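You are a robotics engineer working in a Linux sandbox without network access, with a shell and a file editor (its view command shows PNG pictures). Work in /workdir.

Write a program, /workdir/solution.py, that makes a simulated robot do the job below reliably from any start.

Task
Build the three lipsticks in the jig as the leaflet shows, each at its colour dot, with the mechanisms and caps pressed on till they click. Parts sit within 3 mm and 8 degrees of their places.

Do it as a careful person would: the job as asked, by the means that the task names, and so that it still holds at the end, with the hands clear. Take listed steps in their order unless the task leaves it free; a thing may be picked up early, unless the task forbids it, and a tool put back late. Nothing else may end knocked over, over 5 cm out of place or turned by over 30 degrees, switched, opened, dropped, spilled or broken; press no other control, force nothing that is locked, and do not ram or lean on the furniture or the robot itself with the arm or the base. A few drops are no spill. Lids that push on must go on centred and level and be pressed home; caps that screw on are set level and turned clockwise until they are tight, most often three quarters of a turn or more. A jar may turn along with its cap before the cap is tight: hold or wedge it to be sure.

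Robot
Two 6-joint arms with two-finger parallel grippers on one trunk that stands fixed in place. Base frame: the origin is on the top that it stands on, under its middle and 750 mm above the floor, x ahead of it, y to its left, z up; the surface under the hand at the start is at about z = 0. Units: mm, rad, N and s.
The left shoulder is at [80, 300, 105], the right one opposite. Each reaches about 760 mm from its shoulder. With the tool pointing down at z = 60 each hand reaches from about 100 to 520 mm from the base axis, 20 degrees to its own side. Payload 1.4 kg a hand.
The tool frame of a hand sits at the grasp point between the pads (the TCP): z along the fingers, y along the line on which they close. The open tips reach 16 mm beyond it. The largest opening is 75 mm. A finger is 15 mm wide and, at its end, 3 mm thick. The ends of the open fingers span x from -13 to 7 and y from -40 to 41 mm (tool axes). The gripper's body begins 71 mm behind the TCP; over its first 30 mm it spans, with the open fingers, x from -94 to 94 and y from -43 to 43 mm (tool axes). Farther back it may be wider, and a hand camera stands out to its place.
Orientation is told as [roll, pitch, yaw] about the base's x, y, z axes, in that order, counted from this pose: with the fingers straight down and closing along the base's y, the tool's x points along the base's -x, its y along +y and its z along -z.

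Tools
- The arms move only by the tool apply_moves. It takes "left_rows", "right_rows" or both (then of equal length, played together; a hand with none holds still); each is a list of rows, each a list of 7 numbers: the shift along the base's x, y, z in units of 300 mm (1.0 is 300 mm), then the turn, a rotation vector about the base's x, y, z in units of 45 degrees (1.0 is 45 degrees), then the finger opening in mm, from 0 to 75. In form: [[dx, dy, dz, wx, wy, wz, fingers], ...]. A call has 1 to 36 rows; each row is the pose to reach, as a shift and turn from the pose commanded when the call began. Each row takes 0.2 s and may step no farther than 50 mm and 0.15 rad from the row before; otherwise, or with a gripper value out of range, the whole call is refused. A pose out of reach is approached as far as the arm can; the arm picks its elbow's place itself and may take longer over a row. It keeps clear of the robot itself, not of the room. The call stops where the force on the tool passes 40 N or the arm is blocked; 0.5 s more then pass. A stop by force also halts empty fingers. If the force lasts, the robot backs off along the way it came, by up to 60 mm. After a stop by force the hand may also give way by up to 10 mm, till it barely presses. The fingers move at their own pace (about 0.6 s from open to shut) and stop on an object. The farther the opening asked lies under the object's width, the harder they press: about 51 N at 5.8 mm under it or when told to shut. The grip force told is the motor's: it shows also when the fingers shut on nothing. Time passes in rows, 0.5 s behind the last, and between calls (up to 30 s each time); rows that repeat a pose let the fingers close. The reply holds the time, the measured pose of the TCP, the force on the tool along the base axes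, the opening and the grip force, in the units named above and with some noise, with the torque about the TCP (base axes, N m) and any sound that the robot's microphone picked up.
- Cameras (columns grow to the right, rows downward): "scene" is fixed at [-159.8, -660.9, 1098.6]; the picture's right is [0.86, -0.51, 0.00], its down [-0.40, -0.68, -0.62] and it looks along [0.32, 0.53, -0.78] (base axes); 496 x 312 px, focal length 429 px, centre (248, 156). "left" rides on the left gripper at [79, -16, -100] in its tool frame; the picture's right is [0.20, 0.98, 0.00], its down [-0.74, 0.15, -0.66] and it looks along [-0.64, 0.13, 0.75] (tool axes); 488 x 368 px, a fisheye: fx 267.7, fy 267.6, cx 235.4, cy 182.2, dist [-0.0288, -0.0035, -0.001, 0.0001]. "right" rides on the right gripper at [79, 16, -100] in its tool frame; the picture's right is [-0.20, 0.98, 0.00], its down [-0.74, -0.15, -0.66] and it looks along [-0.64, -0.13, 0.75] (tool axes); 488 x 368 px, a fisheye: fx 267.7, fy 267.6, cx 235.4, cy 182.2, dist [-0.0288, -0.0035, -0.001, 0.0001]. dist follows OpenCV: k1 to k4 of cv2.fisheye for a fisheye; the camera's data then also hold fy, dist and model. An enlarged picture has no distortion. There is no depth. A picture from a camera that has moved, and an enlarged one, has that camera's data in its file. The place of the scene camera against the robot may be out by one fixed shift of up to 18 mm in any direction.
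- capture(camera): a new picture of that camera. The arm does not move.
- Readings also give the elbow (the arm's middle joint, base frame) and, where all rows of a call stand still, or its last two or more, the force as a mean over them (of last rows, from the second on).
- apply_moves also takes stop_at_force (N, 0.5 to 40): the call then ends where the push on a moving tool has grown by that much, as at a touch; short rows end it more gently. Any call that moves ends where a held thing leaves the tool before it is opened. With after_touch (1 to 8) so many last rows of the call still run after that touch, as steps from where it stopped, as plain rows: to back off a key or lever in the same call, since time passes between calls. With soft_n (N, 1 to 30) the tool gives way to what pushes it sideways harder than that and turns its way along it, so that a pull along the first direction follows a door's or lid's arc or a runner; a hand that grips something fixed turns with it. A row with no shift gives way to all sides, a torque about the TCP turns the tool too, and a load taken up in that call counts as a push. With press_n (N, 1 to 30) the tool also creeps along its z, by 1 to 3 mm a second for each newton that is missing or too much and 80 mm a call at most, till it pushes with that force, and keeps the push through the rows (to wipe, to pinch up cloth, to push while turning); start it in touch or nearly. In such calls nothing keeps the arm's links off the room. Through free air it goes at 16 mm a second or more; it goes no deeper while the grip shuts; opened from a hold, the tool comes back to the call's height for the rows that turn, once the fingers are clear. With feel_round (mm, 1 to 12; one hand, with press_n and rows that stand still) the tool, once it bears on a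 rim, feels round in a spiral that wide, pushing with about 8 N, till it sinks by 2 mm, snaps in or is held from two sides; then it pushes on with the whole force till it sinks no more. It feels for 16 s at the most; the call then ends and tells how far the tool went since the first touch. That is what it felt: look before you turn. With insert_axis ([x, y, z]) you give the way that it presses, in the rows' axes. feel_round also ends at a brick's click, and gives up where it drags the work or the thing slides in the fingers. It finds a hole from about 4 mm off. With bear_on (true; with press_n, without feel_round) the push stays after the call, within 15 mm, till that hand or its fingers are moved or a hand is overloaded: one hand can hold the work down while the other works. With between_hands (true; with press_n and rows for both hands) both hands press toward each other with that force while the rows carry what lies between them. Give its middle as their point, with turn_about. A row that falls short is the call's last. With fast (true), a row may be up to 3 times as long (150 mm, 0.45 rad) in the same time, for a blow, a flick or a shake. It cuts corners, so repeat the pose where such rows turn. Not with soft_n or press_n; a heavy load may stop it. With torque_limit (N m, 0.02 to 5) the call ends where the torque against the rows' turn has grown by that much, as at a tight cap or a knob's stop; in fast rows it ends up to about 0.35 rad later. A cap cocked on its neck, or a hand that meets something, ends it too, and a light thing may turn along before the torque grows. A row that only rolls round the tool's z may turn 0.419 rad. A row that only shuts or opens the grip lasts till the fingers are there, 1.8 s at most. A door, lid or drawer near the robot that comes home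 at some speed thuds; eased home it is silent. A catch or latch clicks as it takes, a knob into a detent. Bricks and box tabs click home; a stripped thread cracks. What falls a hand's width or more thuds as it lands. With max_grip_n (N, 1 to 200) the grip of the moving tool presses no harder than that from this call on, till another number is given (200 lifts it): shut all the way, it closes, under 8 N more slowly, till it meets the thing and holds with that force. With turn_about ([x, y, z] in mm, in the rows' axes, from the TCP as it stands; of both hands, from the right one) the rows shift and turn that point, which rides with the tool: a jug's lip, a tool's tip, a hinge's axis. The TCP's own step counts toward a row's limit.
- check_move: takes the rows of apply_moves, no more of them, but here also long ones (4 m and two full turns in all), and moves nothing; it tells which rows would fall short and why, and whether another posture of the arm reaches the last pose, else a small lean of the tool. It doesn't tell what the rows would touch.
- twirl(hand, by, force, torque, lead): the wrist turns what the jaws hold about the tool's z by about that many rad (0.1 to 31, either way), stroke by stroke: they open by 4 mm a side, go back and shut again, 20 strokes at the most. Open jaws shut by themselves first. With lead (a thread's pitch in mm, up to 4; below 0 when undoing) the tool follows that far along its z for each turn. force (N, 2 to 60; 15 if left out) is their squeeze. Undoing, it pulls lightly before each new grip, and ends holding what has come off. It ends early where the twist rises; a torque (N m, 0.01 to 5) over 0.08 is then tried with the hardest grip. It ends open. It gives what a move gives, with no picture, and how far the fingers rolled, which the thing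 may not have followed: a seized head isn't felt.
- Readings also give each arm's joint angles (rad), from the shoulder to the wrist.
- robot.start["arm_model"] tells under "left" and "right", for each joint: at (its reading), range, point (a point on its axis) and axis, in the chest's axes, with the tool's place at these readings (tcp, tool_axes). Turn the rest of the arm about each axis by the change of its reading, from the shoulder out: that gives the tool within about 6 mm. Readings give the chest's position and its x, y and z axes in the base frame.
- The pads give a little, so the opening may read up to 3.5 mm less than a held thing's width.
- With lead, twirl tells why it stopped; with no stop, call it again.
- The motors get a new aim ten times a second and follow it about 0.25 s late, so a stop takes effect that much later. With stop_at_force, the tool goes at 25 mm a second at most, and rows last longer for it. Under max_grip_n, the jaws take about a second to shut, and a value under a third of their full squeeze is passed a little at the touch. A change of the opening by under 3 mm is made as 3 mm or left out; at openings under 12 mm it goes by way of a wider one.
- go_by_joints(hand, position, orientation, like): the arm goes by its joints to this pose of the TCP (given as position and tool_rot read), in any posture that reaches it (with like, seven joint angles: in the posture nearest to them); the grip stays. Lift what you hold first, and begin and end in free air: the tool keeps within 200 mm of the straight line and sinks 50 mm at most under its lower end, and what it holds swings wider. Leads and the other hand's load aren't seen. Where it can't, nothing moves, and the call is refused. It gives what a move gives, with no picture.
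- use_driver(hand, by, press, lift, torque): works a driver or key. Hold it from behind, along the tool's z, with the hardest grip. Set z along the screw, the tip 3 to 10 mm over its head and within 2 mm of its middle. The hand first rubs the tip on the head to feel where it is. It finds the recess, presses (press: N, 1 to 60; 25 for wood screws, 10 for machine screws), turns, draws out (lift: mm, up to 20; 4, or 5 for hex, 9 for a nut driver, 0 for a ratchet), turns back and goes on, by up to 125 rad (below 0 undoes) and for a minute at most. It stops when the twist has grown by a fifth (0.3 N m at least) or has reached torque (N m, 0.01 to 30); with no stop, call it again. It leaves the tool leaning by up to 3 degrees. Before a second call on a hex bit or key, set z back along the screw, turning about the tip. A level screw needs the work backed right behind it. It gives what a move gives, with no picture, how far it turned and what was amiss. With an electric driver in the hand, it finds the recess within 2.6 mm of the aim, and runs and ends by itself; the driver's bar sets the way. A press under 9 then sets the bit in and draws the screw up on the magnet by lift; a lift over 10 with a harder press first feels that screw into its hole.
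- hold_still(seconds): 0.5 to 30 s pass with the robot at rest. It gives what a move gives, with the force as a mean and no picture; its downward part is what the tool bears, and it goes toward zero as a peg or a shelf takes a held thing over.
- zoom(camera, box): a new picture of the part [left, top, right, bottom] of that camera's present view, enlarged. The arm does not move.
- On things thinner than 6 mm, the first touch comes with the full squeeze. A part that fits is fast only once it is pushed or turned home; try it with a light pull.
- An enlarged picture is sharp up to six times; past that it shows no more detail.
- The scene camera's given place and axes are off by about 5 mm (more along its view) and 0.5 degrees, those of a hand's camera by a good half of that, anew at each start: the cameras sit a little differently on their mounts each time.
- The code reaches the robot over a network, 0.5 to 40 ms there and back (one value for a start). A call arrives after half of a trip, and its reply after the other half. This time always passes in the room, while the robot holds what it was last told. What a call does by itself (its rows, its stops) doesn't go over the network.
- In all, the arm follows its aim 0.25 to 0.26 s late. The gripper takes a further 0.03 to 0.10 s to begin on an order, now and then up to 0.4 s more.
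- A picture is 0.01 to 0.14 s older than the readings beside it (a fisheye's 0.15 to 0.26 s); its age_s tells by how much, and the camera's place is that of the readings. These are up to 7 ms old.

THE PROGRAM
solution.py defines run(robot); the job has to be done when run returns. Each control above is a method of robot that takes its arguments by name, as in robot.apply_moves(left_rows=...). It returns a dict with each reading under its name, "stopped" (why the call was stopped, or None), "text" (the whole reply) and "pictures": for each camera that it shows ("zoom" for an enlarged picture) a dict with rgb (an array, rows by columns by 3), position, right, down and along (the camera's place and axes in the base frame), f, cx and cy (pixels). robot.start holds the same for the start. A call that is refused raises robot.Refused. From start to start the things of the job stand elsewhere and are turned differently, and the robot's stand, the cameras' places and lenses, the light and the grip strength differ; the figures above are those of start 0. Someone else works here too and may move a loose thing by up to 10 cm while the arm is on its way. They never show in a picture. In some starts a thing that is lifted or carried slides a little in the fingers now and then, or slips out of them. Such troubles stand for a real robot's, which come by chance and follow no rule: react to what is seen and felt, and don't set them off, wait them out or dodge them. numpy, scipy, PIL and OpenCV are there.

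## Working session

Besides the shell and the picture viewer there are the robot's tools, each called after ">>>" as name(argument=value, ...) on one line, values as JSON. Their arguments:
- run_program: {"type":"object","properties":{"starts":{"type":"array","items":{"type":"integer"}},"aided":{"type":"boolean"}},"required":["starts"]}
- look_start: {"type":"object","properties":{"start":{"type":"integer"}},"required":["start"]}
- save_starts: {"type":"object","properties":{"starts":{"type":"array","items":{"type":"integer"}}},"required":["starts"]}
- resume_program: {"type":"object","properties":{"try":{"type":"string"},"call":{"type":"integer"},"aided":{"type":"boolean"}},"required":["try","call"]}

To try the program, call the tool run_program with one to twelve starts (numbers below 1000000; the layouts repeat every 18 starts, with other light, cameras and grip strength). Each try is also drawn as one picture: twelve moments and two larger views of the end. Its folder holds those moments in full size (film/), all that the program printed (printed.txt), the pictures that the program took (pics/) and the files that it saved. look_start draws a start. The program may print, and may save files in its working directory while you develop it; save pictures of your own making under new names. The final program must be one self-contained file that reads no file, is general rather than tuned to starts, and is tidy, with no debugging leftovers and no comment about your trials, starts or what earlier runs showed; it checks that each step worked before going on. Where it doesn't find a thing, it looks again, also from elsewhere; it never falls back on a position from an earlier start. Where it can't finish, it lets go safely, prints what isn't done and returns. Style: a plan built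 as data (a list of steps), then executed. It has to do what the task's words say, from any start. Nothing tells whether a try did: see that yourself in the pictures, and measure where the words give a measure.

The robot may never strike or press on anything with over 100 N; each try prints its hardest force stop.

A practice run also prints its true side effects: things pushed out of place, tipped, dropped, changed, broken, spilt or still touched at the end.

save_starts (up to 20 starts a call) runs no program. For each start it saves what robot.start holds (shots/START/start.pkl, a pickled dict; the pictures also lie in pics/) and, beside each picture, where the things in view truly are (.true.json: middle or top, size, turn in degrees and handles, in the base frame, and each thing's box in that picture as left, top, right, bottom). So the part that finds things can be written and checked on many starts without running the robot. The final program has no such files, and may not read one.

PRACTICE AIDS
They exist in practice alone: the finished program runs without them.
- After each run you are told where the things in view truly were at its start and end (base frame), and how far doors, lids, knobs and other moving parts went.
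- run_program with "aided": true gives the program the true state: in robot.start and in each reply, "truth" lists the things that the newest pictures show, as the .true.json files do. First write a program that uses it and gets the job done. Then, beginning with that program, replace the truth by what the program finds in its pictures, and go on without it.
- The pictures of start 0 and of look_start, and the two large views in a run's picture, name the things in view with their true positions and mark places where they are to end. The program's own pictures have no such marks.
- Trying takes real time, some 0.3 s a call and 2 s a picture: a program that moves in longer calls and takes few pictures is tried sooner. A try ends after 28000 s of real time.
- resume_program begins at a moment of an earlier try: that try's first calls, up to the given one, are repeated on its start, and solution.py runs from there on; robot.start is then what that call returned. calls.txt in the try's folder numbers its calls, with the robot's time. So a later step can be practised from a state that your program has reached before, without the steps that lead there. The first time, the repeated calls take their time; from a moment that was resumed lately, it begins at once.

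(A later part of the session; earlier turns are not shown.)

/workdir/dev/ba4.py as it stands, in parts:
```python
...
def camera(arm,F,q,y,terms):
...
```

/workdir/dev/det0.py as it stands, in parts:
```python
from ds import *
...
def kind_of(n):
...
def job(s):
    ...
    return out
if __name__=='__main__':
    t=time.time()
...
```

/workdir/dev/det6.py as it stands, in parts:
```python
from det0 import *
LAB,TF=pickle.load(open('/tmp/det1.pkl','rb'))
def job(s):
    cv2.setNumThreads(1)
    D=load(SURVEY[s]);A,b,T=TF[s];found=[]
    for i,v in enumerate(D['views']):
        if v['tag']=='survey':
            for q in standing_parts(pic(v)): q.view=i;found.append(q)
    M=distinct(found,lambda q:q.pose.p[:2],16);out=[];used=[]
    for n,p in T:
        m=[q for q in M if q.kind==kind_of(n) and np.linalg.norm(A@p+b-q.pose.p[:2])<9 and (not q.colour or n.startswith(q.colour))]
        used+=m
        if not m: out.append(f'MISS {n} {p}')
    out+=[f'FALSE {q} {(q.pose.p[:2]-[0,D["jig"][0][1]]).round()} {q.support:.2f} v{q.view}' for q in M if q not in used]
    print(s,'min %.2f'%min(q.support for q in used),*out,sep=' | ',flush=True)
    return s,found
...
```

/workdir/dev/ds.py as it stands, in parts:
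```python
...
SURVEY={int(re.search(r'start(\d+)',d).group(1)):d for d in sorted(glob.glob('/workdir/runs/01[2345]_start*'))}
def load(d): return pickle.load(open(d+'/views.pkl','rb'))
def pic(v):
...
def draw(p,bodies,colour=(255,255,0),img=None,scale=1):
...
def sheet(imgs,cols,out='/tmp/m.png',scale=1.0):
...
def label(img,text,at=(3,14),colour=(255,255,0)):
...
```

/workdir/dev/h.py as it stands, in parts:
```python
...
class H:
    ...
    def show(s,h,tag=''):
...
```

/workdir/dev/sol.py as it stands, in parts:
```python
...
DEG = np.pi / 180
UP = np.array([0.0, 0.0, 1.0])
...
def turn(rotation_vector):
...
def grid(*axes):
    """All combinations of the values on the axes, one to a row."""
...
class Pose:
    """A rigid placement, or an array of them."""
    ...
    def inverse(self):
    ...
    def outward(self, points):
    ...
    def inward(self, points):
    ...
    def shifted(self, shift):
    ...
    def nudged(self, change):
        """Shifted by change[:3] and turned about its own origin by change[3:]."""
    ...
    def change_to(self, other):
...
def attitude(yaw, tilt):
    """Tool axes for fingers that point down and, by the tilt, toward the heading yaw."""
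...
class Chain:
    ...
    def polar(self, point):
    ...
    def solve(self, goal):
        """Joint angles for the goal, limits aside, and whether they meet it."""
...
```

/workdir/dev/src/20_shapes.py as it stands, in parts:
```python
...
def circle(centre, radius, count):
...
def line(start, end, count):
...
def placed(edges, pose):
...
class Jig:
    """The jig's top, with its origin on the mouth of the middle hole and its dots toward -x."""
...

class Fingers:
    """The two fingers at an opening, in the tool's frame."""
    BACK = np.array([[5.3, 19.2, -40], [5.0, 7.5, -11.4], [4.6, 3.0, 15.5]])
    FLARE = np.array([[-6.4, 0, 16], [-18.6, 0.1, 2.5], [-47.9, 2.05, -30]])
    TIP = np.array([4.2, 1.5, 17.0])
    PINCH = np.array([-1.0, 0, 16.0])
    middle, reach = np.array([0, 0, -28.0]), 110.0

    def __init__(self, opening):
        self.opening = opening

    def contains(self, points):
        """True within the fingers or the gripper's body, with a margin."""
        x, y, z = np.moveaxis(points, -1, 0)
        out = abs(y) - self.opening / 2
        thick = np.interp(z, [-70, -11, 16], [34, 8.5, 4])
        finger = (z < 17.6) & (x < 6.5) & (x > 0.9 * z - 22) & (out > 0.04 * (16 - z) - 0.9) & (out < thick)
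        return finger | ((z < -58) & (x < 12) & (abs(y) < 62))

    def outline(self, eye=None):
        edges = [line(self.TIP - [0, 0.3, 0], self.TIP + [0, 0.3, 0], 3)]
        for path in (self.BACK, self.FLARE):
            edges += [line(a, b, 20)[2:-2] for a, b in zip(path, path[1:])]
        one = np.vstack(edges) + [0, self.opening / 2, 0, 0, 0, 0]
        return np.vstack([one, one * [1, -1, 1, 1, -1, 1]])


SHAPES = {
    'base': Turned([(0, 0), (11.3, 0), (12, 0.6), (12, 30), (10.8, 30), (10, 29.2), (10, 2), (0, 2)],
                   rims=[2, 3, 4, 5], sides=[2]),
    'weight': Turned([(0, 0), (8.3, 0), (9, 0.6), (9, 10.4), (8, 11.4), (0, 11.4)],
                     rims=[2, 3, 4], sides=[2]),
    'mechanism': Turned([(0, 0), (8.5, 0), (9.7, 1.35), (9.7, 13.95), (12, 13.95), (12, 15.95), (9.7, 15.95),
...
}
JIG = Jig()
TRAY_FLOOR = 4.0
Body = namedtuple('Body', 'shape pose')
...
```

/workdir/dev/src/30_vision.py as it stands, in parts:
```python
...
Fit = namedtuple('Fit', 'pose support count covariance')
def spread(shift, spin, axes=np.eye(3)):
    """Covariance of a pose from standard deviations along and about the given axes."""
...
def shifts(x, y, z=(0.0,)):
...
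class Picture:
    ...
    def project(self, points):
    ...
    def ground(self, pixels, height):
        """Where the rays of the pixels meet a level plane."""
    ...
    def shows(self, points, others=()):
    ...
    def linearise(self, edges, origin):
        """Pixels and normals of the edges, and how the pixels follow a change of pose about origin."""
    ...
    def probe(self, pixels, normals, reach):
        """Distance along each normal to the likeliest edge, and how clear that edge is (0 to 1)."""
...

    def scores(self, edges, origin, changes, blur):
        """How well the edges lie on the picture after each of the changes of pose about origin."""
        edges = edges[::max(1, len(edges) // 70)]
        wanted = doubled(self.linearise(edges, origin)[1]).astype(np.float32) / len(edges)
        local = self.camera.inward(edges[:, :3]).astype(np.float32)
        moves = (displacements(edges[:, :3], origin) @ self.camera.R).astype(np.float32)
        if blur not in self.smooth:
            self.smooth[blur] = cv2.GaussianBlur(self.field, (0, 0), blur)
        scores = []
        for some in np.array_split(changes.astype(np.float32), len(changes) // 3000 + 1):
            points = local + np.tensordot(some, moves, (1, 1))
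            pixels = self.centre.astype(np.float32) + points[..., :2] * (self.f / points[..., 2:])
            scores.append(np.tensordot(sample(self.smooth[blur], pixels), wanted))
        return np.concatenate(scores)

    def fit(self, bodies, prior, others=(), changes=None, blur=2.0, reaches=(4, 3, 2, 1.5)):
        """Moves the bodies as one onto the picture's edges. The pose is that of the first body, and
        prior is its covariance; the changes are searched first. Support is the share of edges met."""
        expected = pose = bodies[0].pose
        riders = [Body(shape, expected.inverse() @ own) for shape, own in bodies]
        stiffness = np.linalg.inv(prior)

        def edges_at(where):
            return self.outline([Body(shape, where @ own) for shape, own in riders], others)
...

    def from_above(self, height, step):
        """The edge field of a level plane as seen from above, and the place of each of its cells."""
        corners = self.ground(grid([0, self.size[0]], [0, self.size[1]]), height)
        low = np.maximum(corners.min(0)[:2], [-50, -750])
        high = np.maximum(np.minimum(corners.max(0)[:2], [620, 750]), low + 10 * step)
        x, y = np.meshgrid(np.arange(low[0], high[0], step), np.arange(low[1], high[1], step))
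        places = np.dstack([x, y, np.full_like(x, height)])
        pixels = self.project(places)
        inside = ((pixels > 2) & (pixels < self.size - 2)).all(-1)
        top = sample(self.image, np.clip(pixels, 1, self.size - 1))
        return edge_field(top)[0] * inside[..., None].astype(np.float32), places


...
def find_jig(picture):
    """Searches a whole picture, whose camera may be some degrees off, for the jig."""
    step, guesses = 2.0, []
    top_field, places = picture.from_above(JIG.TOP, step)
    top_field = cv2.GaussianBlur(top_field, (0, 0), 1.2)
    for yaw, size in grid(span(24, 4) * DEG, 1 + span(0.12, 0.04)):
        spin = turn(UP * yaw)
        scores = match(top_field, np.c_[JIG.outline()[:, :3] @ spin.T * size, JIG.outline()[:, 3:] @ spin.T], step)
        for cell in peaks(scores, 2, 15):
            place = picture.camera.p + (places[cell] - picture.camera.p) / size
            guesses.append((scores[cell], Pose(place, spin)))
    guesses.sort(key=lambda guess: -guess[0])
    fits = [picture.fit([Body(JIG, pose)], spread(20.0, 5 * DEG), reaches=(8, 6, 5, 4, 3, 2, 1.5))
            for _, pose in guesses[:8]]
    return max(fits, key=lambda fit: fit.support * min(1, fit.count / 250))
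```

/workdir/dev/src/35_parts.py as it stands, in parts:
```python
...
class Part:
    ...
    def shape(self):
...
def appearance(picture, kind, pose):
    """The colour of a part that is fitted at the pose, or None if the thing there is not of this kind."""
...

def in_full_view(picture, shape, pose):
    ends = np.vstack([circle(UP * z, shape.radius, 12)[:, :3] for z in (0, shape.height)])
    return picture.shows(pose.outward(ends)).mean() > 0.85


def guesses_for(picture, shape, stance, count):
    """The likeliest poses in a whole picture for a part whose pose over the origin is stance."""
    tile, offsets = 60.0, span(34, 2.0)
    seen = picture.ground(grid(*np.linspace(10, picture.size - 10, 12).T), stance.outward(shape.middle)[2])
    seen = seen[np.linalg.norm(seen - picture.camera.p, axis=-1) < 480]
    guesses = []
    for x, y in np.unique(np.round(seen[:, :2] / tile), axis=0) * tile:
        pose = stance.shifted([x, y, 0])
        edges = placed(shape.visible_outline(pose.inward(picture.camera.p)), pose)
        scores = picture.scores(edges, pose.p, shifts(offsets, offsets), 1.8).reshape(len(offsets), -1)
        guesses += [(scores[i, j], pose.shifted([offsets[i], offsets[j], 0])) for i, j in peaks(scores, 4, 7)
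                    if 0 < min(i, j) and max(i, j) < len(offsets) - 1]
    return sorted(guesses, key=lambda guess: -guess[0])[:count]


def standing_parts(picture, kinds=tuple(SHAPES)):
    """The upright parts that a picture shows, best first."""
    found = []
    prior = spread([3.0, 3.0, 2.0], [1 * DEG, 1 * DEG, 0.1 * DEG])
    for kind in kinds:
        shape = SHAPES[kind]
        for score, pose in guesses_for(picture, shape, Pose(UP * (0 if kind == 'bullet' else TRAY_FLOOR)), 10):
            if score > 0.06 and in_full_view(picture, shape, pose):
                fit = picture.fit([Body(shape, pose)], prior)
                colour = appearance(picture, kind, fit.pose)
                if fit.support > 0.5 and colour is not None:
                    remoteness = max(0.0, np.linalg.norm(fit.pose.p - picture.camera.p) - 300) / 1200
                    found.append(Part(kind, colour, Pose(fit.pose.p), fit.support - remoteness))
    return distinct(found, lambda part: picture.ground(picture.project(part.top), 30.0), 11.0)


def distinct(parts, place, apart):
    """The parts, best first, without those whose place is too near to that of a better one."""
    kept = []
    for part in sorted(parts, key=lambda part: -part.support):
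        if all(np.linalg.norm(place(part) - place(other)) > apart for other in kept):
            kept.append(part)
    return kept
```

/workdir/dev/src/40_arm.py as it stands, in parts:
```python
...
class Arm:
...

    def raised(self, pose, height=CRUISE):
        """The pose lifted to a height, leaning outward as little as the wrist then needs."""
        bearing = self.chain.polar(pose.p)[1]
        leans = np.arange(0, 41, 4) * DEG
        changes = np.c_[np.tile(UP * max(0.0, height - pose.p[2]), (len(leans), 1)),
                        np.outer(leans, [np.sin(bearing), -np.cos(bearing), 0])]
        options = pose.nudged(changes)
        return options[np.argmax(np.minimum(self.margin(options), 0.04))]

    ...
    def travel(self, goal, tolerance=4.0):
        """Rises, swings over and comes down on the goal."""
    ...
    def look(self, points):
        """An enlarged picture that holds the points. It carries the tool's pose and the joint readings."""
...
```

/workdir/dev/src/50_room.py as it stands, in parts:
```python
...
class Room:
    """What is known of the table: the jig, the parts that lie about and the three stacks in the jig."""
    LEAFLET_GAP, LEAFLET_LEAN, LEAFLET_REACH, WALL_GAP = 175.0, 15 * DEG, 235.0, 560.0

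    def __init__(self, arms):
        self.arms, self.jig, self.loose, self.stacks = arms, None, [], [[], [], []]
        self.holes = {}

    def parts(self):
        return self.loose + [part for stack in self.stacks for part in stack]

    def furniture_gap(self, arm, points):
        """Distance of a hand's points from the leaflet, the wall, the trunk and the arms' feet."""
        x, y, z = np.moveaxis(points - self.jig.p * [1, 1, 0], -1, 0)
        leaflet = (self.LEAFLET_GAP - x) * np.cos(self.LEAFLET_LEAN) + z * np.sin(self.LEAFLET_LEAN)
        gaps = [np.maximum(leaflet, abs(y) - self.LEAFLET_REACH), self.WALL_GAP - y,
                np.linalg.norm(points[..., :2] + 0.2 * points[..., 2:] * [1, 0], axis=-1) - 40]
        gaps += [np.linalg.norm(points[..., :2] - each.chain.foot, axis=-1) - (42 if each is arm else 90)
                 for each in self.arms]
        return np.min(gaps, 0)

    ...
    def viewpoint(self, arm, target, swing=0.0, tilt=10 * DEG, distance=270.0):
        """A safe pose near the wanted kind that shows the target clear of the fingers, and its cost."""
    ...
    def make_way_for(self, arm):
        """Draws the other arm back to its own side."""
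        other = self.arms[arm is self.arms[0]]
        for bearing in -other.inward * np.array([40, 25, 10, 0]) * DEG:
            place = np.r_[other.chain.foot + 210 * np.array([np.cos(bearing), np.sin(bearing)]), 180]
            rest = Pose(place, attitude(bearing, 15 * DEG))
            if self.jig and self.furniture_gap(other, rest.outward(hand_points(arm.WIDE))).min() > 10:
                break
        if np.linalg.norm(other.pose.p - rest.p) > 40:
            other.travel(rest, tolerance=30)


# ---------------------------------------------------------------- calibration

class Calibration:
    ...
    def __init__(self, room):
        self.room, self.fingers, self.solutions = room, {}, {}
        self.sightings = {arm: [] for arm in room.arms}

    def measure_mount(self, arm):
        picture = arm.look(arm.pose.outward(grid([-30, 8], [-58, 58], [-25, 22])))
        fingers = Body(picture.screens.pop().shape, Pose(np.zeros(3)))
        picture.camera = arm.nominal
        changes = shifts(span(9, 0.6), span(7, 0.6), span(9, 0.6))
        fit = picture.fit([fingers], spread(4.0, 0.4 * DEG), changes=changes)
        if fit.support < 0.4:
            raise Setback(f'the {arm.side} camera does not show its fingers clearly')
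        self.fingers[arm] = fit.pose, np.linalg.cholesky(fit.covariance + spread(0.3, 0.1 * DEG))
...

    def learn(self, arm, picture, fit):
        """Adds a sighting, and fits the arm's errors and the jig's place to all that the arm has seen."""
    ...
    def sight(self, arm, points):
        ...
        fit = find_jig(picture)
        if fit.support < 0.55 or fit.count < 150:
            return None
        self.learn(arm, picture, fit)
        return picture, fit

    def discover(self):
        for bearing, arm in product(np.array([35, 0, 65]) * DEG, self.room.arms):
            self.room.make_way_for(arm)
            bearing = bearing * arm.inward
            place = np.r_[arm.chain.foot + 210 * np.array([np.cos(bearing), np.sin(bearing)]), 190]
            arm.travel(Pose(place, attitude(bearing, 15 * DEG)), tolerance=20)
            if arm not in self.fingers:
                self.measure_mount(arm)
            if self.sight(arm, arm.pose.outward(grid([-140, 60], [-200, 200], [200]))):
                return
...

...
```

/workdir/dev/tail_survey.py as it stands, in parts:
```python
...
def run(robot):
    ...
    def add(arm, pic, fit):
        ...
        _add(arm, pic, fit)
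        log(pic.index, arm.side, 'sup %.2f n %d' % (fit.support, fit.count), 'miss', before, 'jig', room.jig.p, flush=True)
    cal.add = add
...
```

View /tmp/m.png

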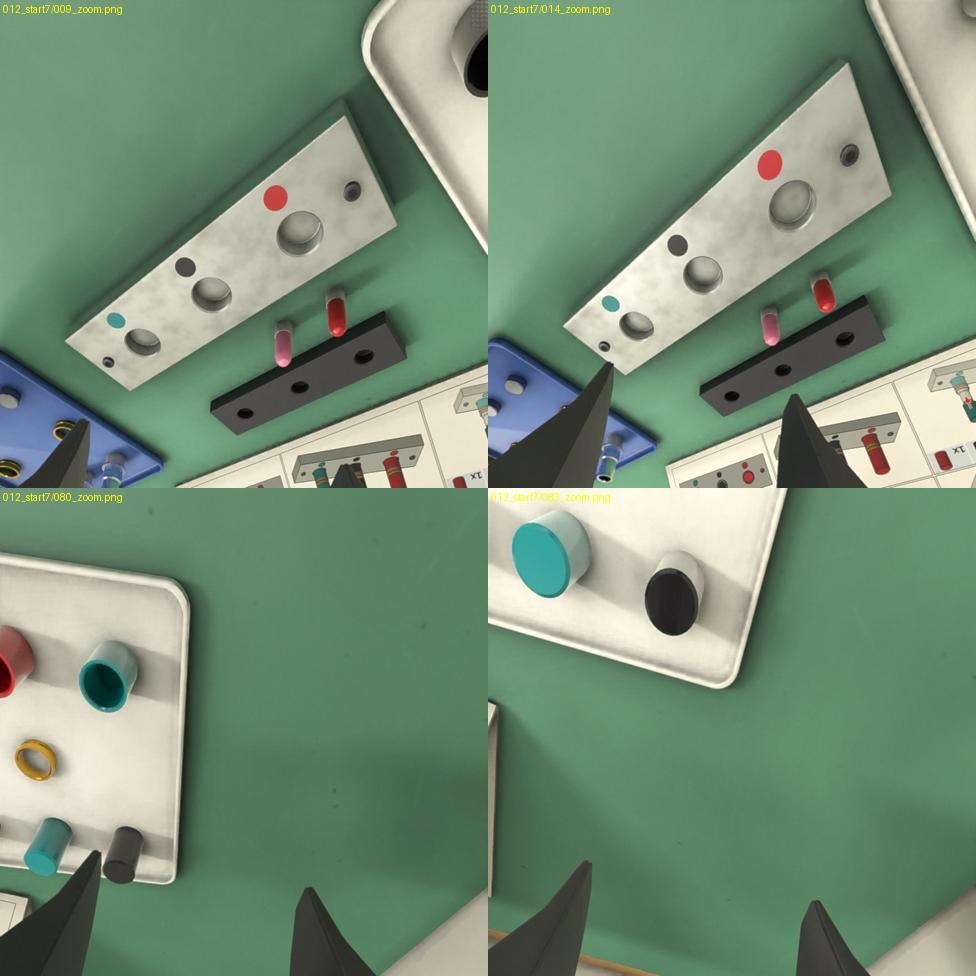

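```bash
cd /workdir && python - <<'E'
import re
def sub(f,a,b,n=1):
    s=open(f).read(); assert s.count(a)>=1,(f,a); open(f,'w').write(s.replace(a,b,n))
f='dev/src/20_shapes.py'
sub(f,'''class Fingers:
''','''class Leaflet:
    """The leaflet that stands behind the jig, with its origin in the middle of its lower edge."""
    CORNERS = np.array([[0, -215.0, 0], [0, 215, 0], [0, 215, 305], [0, -215, 305]])
    USUAL = Pose([205, 0, -Jig.TOP], turn([0, 30 * DEG, 0]))

    def outline(self, eye=None):
        return np.vstack([line(a, b, 50) for a, b in zip(self.CORNERS, np.roll(self.CORNERS, -1, 0))])


class Fingers:
''')
sub(f,"JIG = Jig()\n","JIG, LEAFLET = Jig(), Leaflet()\n")
f='dev/src/30_vision.py'
s=open(f).read()
a=s.index("    def fit(self"); b=s.index("    def from_above")
s=s[:a]+'''    def fit(self, bodies, prior, others=(), changes=None, step=1.5):
        """Moves the bodies as one onto the picture's edges. The pose is that of the first body and
        prior is its covariance. The changes are searched first, and the best may be a step off.
        Support is the share of the edges that the picture bears out."""
        expected = pose = bodies[0].pose
        riders = [Body(shape, expected.inverse() @ own) for shape, own in bodies]
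        stiffness, scale = np.linalg.inv(prior), self.scale(pose.p)
        sharpness = max(0.4, 0.06 * scale)

        def edges_at(where):
            return self.outline([Body(shape, where @ own) for shape, own in riders], others)

        edges = edges_at(pose)
        if changes is not None and len(edges) >= 12:
            pose = pose.nudged(changes[np.argmax(self.scores(edges, pose.p, changes, step))])
            edges = edges_at(pose)
        if len(edges) < 12:
            return Fit(expected, 0.0, len(edges), prior)
        own = placed(edges, pose.inverse())
        worth = min(1.0, 60 / len(edges)) / sharpness ** 2
        for reach in np.geomspace(max(4.0, step * scale), 3.75 * sharpness, 6):
            pixels, normals, rates = self.linearise(placed(own, pose), pose.p)
            offset, clear = self.probe(pixels, normals, reach)
            rates = (rates @ normals[..., None])[..., 0]
            change, pull = np.zeros(6), stiffness @ pose.change_to(expected)
            for _ in range(4):
                miss = offset - rates @ change
                weight = worth * clear / (1 + (miss / (0.35 * reach)) ** 2)
                information = stiffness + rates.T @ (rates * weight[:, None])
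                change = np.linalg.solve(information, pull + rates.T @ (weight * offset))
            pose = pose.nudged(change)
        support = float(np.mean(clear * np.exp(-(miss / (3 * sharpness)) ** 2)))
        return Fit(pose, support, len(edges), np.linalg.inv(information))

'''+s[b:]
s=s.replace('''    def scores(self, edges, origin, changes, blur):
        """How well the edges lie on the picture after each of the changes of pose about origin."""
''','''    def scores(self, edges, origin, changes, step):
        """How well the edges lie on the picture after each of the changes of pose about origin,
        which are a step apart."""
        blur = float(np.clip(np.round(0.8 * step * self.scale(origin)) / 2, 1.5, 6))
''')
s=s.replace("spread(20.0, 5 * DEG), reaches=(8, 6, 5, 4, 3, 2, 1.5))\n            for _, pose in guesses[:8]]","spread(20.0, 5 * DEG), step=7.0) for _, pose in guesses[:8]]")
open(f,'w').write(s)

f='dev/src/35_parts.py'
s=open(f).read()
s=s.replace("shifts(offsets, offsets), 1.8)","shifts(offsets, offsets), 2.0)")
a=s.index("def in_full_view"); b=s.index("def guesses_for")
s=s[:a]+'''def in_full_view(picture, shape, pose, others=()):
    ends = np.vstack([circle(UP * z, shape.radius, 12)[:, :3] for z in (0, shape.height)])
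    return picture.shows(pose.outward(ends), others).mean() > 0.85


'''+s[b:]
a=s.index("def standing_parts"); b=s.index("def distinct")
s=s[:a]+'''def recognise(picture, kind, guess):
    """The upright part of this kind that stands near the guess, if there is one. Its support is
    the lower the farther away it was seen."""
    if not in_full_view(picture, SHAPES[kind], guess):
        return None
    prior = spread([3.0, 3.0, 2.0], [1 * DEG, 1 * DEG, 0.1 * DEG])
    fit = picture.fit([Body(SHAPES[kind], guess)], prior, changes=shifts(span(6, 1), span(6, 1)))
    colour = appearance(picture, kind, fit.pose) if fit.support > 0.5 else None
    remoteness = max(0.0, np.linalg.norm(fit.pose.p - picture.camera.p) - 240) / 700
    return None if colour is None else Part(kind, colour, Pose(fit.pose.p), fit.support - remoteness)


def standing_parts(picture):
    """The upright parts that a picture may show."""
    found = [recognise(picture, kind, guess) for kind, shape in SHAPES.items()
             for score, guess in guesses_for(picture, shape, Pose(UP * (kind != 'bullet') * TRAY_FLOOR), 10)
             if score > 0.06]
    return [part for part in found if part]


'''+s[b:]
open(f,'w').write(s)

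f='dev/src/50_room.py'
s=open(f).read()
k=s.index("# ---------------------------------------------------------------- calibration")
cal=s[k:]; s=s[:k]
s=s.replace('''    LEAFLET_GAP, LEAFLET_LEAN, LEAFLET_REACH, WALL_GAP = 175.0, 15 * DEG, 235.0, 560.0

    def __init__(self, arms):
        self.arms, self.jig, self.loose, self.stacks = arms, None, [], [[], [], []]
        self.holes = {}

    def parts(self):
        return self.loose + [part for stack in self.stacks for part in stack]
''','''    WALL_GAP, WORK_REACH = 560.0, 410.0

    def __init__(self, arms):
        self.arms, self.jig, self.leaflet = arms, None, None
        self.loose, self.stacks, self.holes = [], [[], [], []], {}

    def built(self, jig):
        """The parts of the stacks, which are kept in the jig's frame, for a jig at this pose."""
        return [Part(part.kind, part.colour, jig @ part.pose) for stack in self.stacks for part in stack]

    def parts(self):
        return self.loose + self.built(self.jig)

    def update(self, picture):
        """Brings the list of loose parts in line with a picture."""
        known, seen = self.parts(), standing_parts(picture)
        for part in list(self.loose):
            others = [other.body for other in known if other is not part]
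            if (np.linalg.norm(part.pose.p - picture.camera.p) < 300
                    and in_full_view(picture, part.shape, part.pose, others)):
                self.loose.remove(part)
                seen += filter(None, [recognise(picture, part.kind, part.pose)])
        rivals = distinct(seen + self.parts(), lambda part: picture.ground(picture.project(part.top), 30.0), 11.0)
        seen = [part for part in rivals if part in seen and self.is_free(part.pose.p)]
        self.loose = distinct(seen + self.loose, lambda part: part.pose.p[:2], 16.0)

    def is_free(self, place):
        """Whether a loose part of this job can stand at the place."""
        x, y, _ = self.jig.inward(place)
        on_jig = abs(x + 4) < 36 and abs(y) < 116
        return abs(y) < self.WORK_REACH and not on_jig and self.leaflet_gap(place) > -30 * (not self.leaflet)

    def leaflet_gap(self, points):
        """Distance from the leaflet, or from anywhere that it may be as long as it has not been seen."""
        x, y, _ = np.moveaxis((self.leaflet or self.jig @ LEAFLET.USUAL).inward(points), -1, 0)
        ahead, aside = (0, 0) if self.leaflet else (35, 110)
        return np.maximum(-x - ahead, abs(y) - aside - LEAFLET.CORNERS[1, 1])
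''')
a=s.index("        x, y, z = np.moveaxis(points - self.jig.p"); b=s.index("                np.linalg.norm(points[..., :2] + 0.2")
s=s[:a]+"        gaps = [self.leaflet_gap(points), self.WALL_GAP - self.jig.inward(points)[..., 1],\n"+s[b:]
open(f,'w').write(s)
cal=cal.replace("changes=changes)","changes=changes, step=0.6)")
cal=cal.replace("        self.room, self.fingers, self.solutions = room, {}, {}\n","        self.room, self.fingers, self.solutions, self.dots = room, {}, {}, []\n")
cal=cal.replace('''        if fit.support < 0.55 or fit.count < 150:
            return None
        self.learn(arm, picture, fit)
        return picture, fit
''','''        if fit.support < 0.55 or fit.count < 150:
            return False
        self.learn(arm, picture, fit)
        self.read_dots(picture, fit.pose)
        return True

    def read_dots(self, picture, jig):
        """Names the holes by their dots: the reddest one, the one most unlike it and the third."""
        dots = [jig.outward(circle(dot, 3.5, 16)[:, :3]) for dot in JIG.DOTS]
        if picture.shows(np.vstack(dots)).all():
            self.dots.append([picture.colour(dot) for dot in dots])
            red, green, blue = np.median(self.dots, 0).T
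            self.room.holes = dict(zip(('teal', 'black', 'red'), np.argsort(2 * red - green - blue)))
''')
open('dev/src/55_calibration.py','w').write(cal)
E
cat > dev/src/60_search.py <<'E'
# ---------------------------------------------------------------- searching

def find_leaflet(room):
    """Measures where the leaflet stands, so that the hands can work close to it."""
    usual = room.jig @ LEAFLET.USUAL
    arm = min(room.arms, key=lambda arm: arm.chain.polar(usual.p)[0])
    bearing = arm.chain.polar(usual.p)[1]
    room.make_way_for(arm)
    arm.travel(arm.station(bearing, 230, 230, 50 * DEG), tolerance=20)
    picture = arm.look(usual.outward(LEAFLET.CORNERS * [1, 1.5, 1.1]))
    x, y, yaw = grid(span(44, 4), span(40, 4), span(12, 2) * DEG).T
    prior = spread([20, 20, 3], np.array([0.5, 3, 4]) * DEG)
    fit = max((picture.fit([Body(LEAFLET, usual.shifted([0, aside, 0]))], prior,
                           changes=np.c_[x, y, np.zeros((len(x), 3)), yaw], step=8.0) for aside in (-80, 0, 80)),
              key=lambda fit: fit.support)
    room.leaflet = fit.pose if fit.support > 0.4 else None


def look_at(room, spot, swing=0.0):
    """A picture of the table round a spot, from the arm that has the best view, if either has one."""
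    (pose, cost), arm = min(((room.viewpoint(arm, spot, swing), arm) for arm in room.arms),
                            key=lambda option: option[0][1])
    if cost == np.inf:
        return None
    room.make_way_for(arm)
    arm.travel(pose, tolerance=20)
    return arm.look(spot + grid([-85, 85], [-90, 90], [-20, 30]))


def survey(room, enough, near=None):
    """Looks over the table, outward from a place, and again from other sides, until it has seen enough."""
    for swing, shift in [(0, 0), (45, 55), (-45, -55)]:
        spots = [np.array([x + shift / 2, room.jig.p[1] + y + shift, 20.0])
                 for k, y in enumerate(span(340, 170)) for x in [110, 270, 430][::(-1) ** k]]
        if near is not None:
            spots = [np.r_[near[:2], 20.0]] + sorted(spots, key=lambda spot: np.linalg.norm(spot - near))
        for spot in spots:
            picture = look_at(room, spot, swing * DEG)
            if picture:
                room.update(picture)
            if near is not None and enough():
                return
        if enough():
            return
E
python - <<'E'
def sub(f,a,b,n=1):
    s=open(f).read(); assert s.count(a)>=1,(f,a); open(f,'w').write(s.replace(a,b,n))
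sub('/workdir/dev/src/40_arm.py','''    def raised(self''','''    def station(self, bearing, radius, height, tilt):
        """A pose that faces straight away from the arm's foot."""
        return Pose(np.r_[self.chain.foot + radius * np.array([np.cos(bearing), np.sin(bearing)]), height],
                    attitude(bearing, tilt))

    def raised(self''')
sub('/workdir/dev/src/50_room.py','''            place = np.r_[other.chain.foot + 210 * np.array([np.cos(bearing), np.sin(bearing)]), 180]
            rest = Pose(place, attitude(bearing, 15 * DEG))
''','''            rest = other.station(bearing, 210, 180, 15 * DEG)
''')
sub('/workdir/dev/src/55_calibration.py','''            bearing = bearing * arm.inward
            place = np.r_[arm.chain.foot + 210 * np.array([np.cos(bearing), np.sin(bearing)]), 190]
            arm.travel(Pose(place, attitude(bearing, 15 * DEG)), tolerance=20)
''','''            arm.travel(arm.station(bearing * arm.inward, 210, 190, 15 * DEG), tolerance=20)
''')
E
python dev/mk.py
cat > dev/det7.py <<'E'
from det0 import *
LAB,TF=pickle.load(open('/tmp/det1.pkl','rb'))
def job(s):
    cv2.setNumThreads(1)
    D=load(SURVEY[s]);A,b,T=TF[s];room=Room([]);room.jig=Pose(*D['jig'])
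    L=[v for v in D['views'] if v['tag']=='leaflet'];txt=''
    if L:
        picture=pic(L[0]);usual=room.jig@LEAFLET.USUAL
        x, y, yaw = grid(span(44, 4), span(40, 4), span(12, 2) * DEG).T
        prior = spread([20, 20, 3], np.array([0.5, 3, 4]) * DEG)
        fit = max((picture.fit([Body(LEAFLET, usual.shifted([0, aside, 0]))], prior,changes=np.c_[x, y, np.zeros((len(x), 3)), yaw], step=8.0) for aside in (-80, 0, 80)),key=lambda fit: fit.support)
        room.leaflet=fit.pose; txt='leaf %.2f %s'%(fit.support,(fit.pose.p-room.jig.p).round())
    for i,v in enumerate(D['views']):
        if v['tag']=='survey':
            room.update(pic(v))
            for q in room.loose: q.view=getattr(q,'view',i)
    M=room.loose;out=[];used=[];E=[]
    for n,p in T:
        m=[q for q in M if q.kind==kind_of(n) and np.linalg.norm(A@p+b-q.pose.p[:2])<12 and (not q.colour or n.startswith(q.colour))]
        used+=m;E+=[np.linalg.norm(A@p+b-q.pose.p[:2]) for q in m]
        if not m: out.append(f'MISS {n} {p}')
    out+=[f'FALSE {q} {(q.pose.p[:2]-[0,D["jig"][0][1]]).round()} {q.support:.2f} v{q.view}' for q in M if q not in used]
    print(s,txt,'min %.2f err %.1f'%(min(q.support for q in used),max(E)),*out,sep=' | ',flush=True)
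if __name__=='__main__':
    with mp.Pool(2) as P: P.map(job,[int(a) for a in sys.argv[1:]] or sorted(SURVEY),1)
E
export OMP_NUM_THREADS=1 OPENBLAS_NUM_THREADS=1; cd dev && time python det7.py
```

```text
997 lines
1 | leaf 0.91 [191.  96. -19.] | min 0.48 err 6.5 | MISS gold collar [240. 517.] | FALSE weight [242. 291.] 0.46 v26
0 | leaf 0.85 [220.  68. -20.] | min 0.45 err 3.1 | MISS black lipstick cap [375. 332.]
2 | leaf 0.86 [ 219. -120.  -27.] | min 0.55 err 4.6 | MISS gold collar [256. 157.] | FALSE weight [256. 234.] 0.47 v26
3 | leaf 0.94 [207.  30. -20.] | min 0.50 err 3.2 | MISS black lipstick cap [386. 381.]
5 | leaf 0.96 [242.  -4. -20.] | min 0.47 err 3.4 | MISS gold collar [359. 174.] | FALSE weight [359. 249.] 0.44 v27
4 | leaf 0.93 [201. -12. -19.] | min 0.51 err 3.7
7 |  | min 0.52 err 3.4
6 | leaf 0.90 [240.  88. -19.] | min 0.43 err 4.6 | MISS gold collar [268. 184.] | MISS teal lipstick base [214. 246.]
8 | leaf 0.99 [224. -92. -17.] | min 0.59 err 3.5
9 | leaf 0.96 [206. -21. -17.] | min 0.54 err 10.0 | MISS black lipstick cap [384. 334.]
10 | leaf 0.98 [206. -59. -16.] | min 0.57 err 2.9 | MISS black lipstick cap [382. 339.]
11 | leaf 0.98 [ 172. -123.  -17.] | min 0.47 err 8.9
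12 | leaf 0.95 [233. -45. -17.] | min 0.59 err 5.1 | MISS gold collar [206. 509.] | FALSE weight [207. 279.] 0.53 v26 | FALSE weight [ 309. -224.] 0.49 v16
13 | leaf 0.93 [ 200. -102.  -17.] | min 0.52 err 6.0
14 | leaf 0.96 [226. -72. -17.] | min 0.52 err 5.1
15 | leaf 0.94 [194. -65. -20.] | min 0.51 err 4.6 | MISS gold collar [264. 192.] | MISS teal lipstick base [194. 235.]
16 | leaf 0.95 [225. -25. -18.] | min 0.59 err 6.2
17 | leaf 0.96 [190.   0. -19.] | min 0.53 err 5.1 | MISS gold collar [275. 212.]
real	4m28.985s
user	8m44.049s
sys	0m1.190s
```

```bash
cd /workdir/dev && cat > dbg1.py <<'E'
from det0 import *
import sol
LAB,TF=pickle.load(open('/tmp/det1.pkl','rb'))
ims=[]
for s,name in [(1,'gold collar'),(0,'black lipstick cap'),(6,'gold collar'),(6,'teal lipstick base'),(9,'black lipstick cap'),(17,'gold collar')]:
    D=load(SURVEY[s]);A,b,T=TF[s]
    p0=max([p for n,p in T if n==name],key=lambda p:p[1]);g=Pose(np.r_[A@p0+b,4]);k=kind_of(name)
    for i,v in enumerate(D['views']):
        if v['tag']!='survey': continue
        p=pic(v)
        if not in_full_view(p,SHAPES[k],g): continue
        prior = spread([3.0, 3.0, 2.0], [1 * DEG, 1 * DEG, 0.1 * DEG])
        f=p.fit([Body(SHAPES[k],g)],prior,changes=shifts(span(6,1),span(6,1)))
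        near=[(str(q),round(q.support,2)) for q in standing_parts(p) if np.linalg.norm(q.pose.p[:2]-g.p[:2])<25]
        print(s,name,i,'d %.0f'%np.linalg.norm(g.p-p.camera.p),'sup %.2f'%f.support,repr(appearance(p,k,f.pose)),near)
        c=p.project(f.pose.outward(SHAPES[k].middle)).astype(int)*2
        im=np.pad(draw(p,[],scale=2),((100,100),(100,100),(0,0)))
        ims.append(label(im[c[1]:c[1]+200,c[0]:c[0]+200],f'{s} v{i}'))
sheet(ims,6)
E
python dbg1.py
```

```text
1 gold collar 23 d 302 sup 0.63 '' [('collar', np.float64(0.55)), ('collar', np.float64(0.54))]
1 gold collar 26 d 270 sup 0.41 None [('weight', np.float64(0.46))]
0 black lipstick cap 26 d 301 sup 0.69 'black' [('black cap', np.float64(0.61)), ('black cap', np.float64(0.61))]
0 black lipstick cap 27 d 274 sup 0.74 None []
6 gold collar 20 d 436 sup 0.63 '' [('collar', np.float64(0.36)), ('collar', np.float64(0.36))]
6 gold collar 23 d 284 sup 0.67 '' [('collar', np.float64(0.6)), ('collar', np.float64(0.6))]
6 gold collar 26 d 278 sup 0.42 '' []
6 teal lipstick base 25 d 275 sup 0.57 'teal' [('teal base', np.float64(0.52))]
6 teal lipstick base 26 d 257 sup 0.74 None []
9 black lipstick cap 26 d 344 sup 0.71 'black' [('black cap', np.float64(0.56))]
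9 black lipstick cap 27 d 254 sup 0.75 None []
17 gold collar 20 d 463 sup 0.71 '' [('collar', np.float64(0.4))]
17 gold collar 23 d 290 sup 0.72 '' [('weight', np.float64(0.48)), ('weight', np.float64(0.48)), ('collar', np.float64(0.65)), ('collar', np.float64(0.65))]
17 gold collar 26 d 275 sup 0.43 '' []
```

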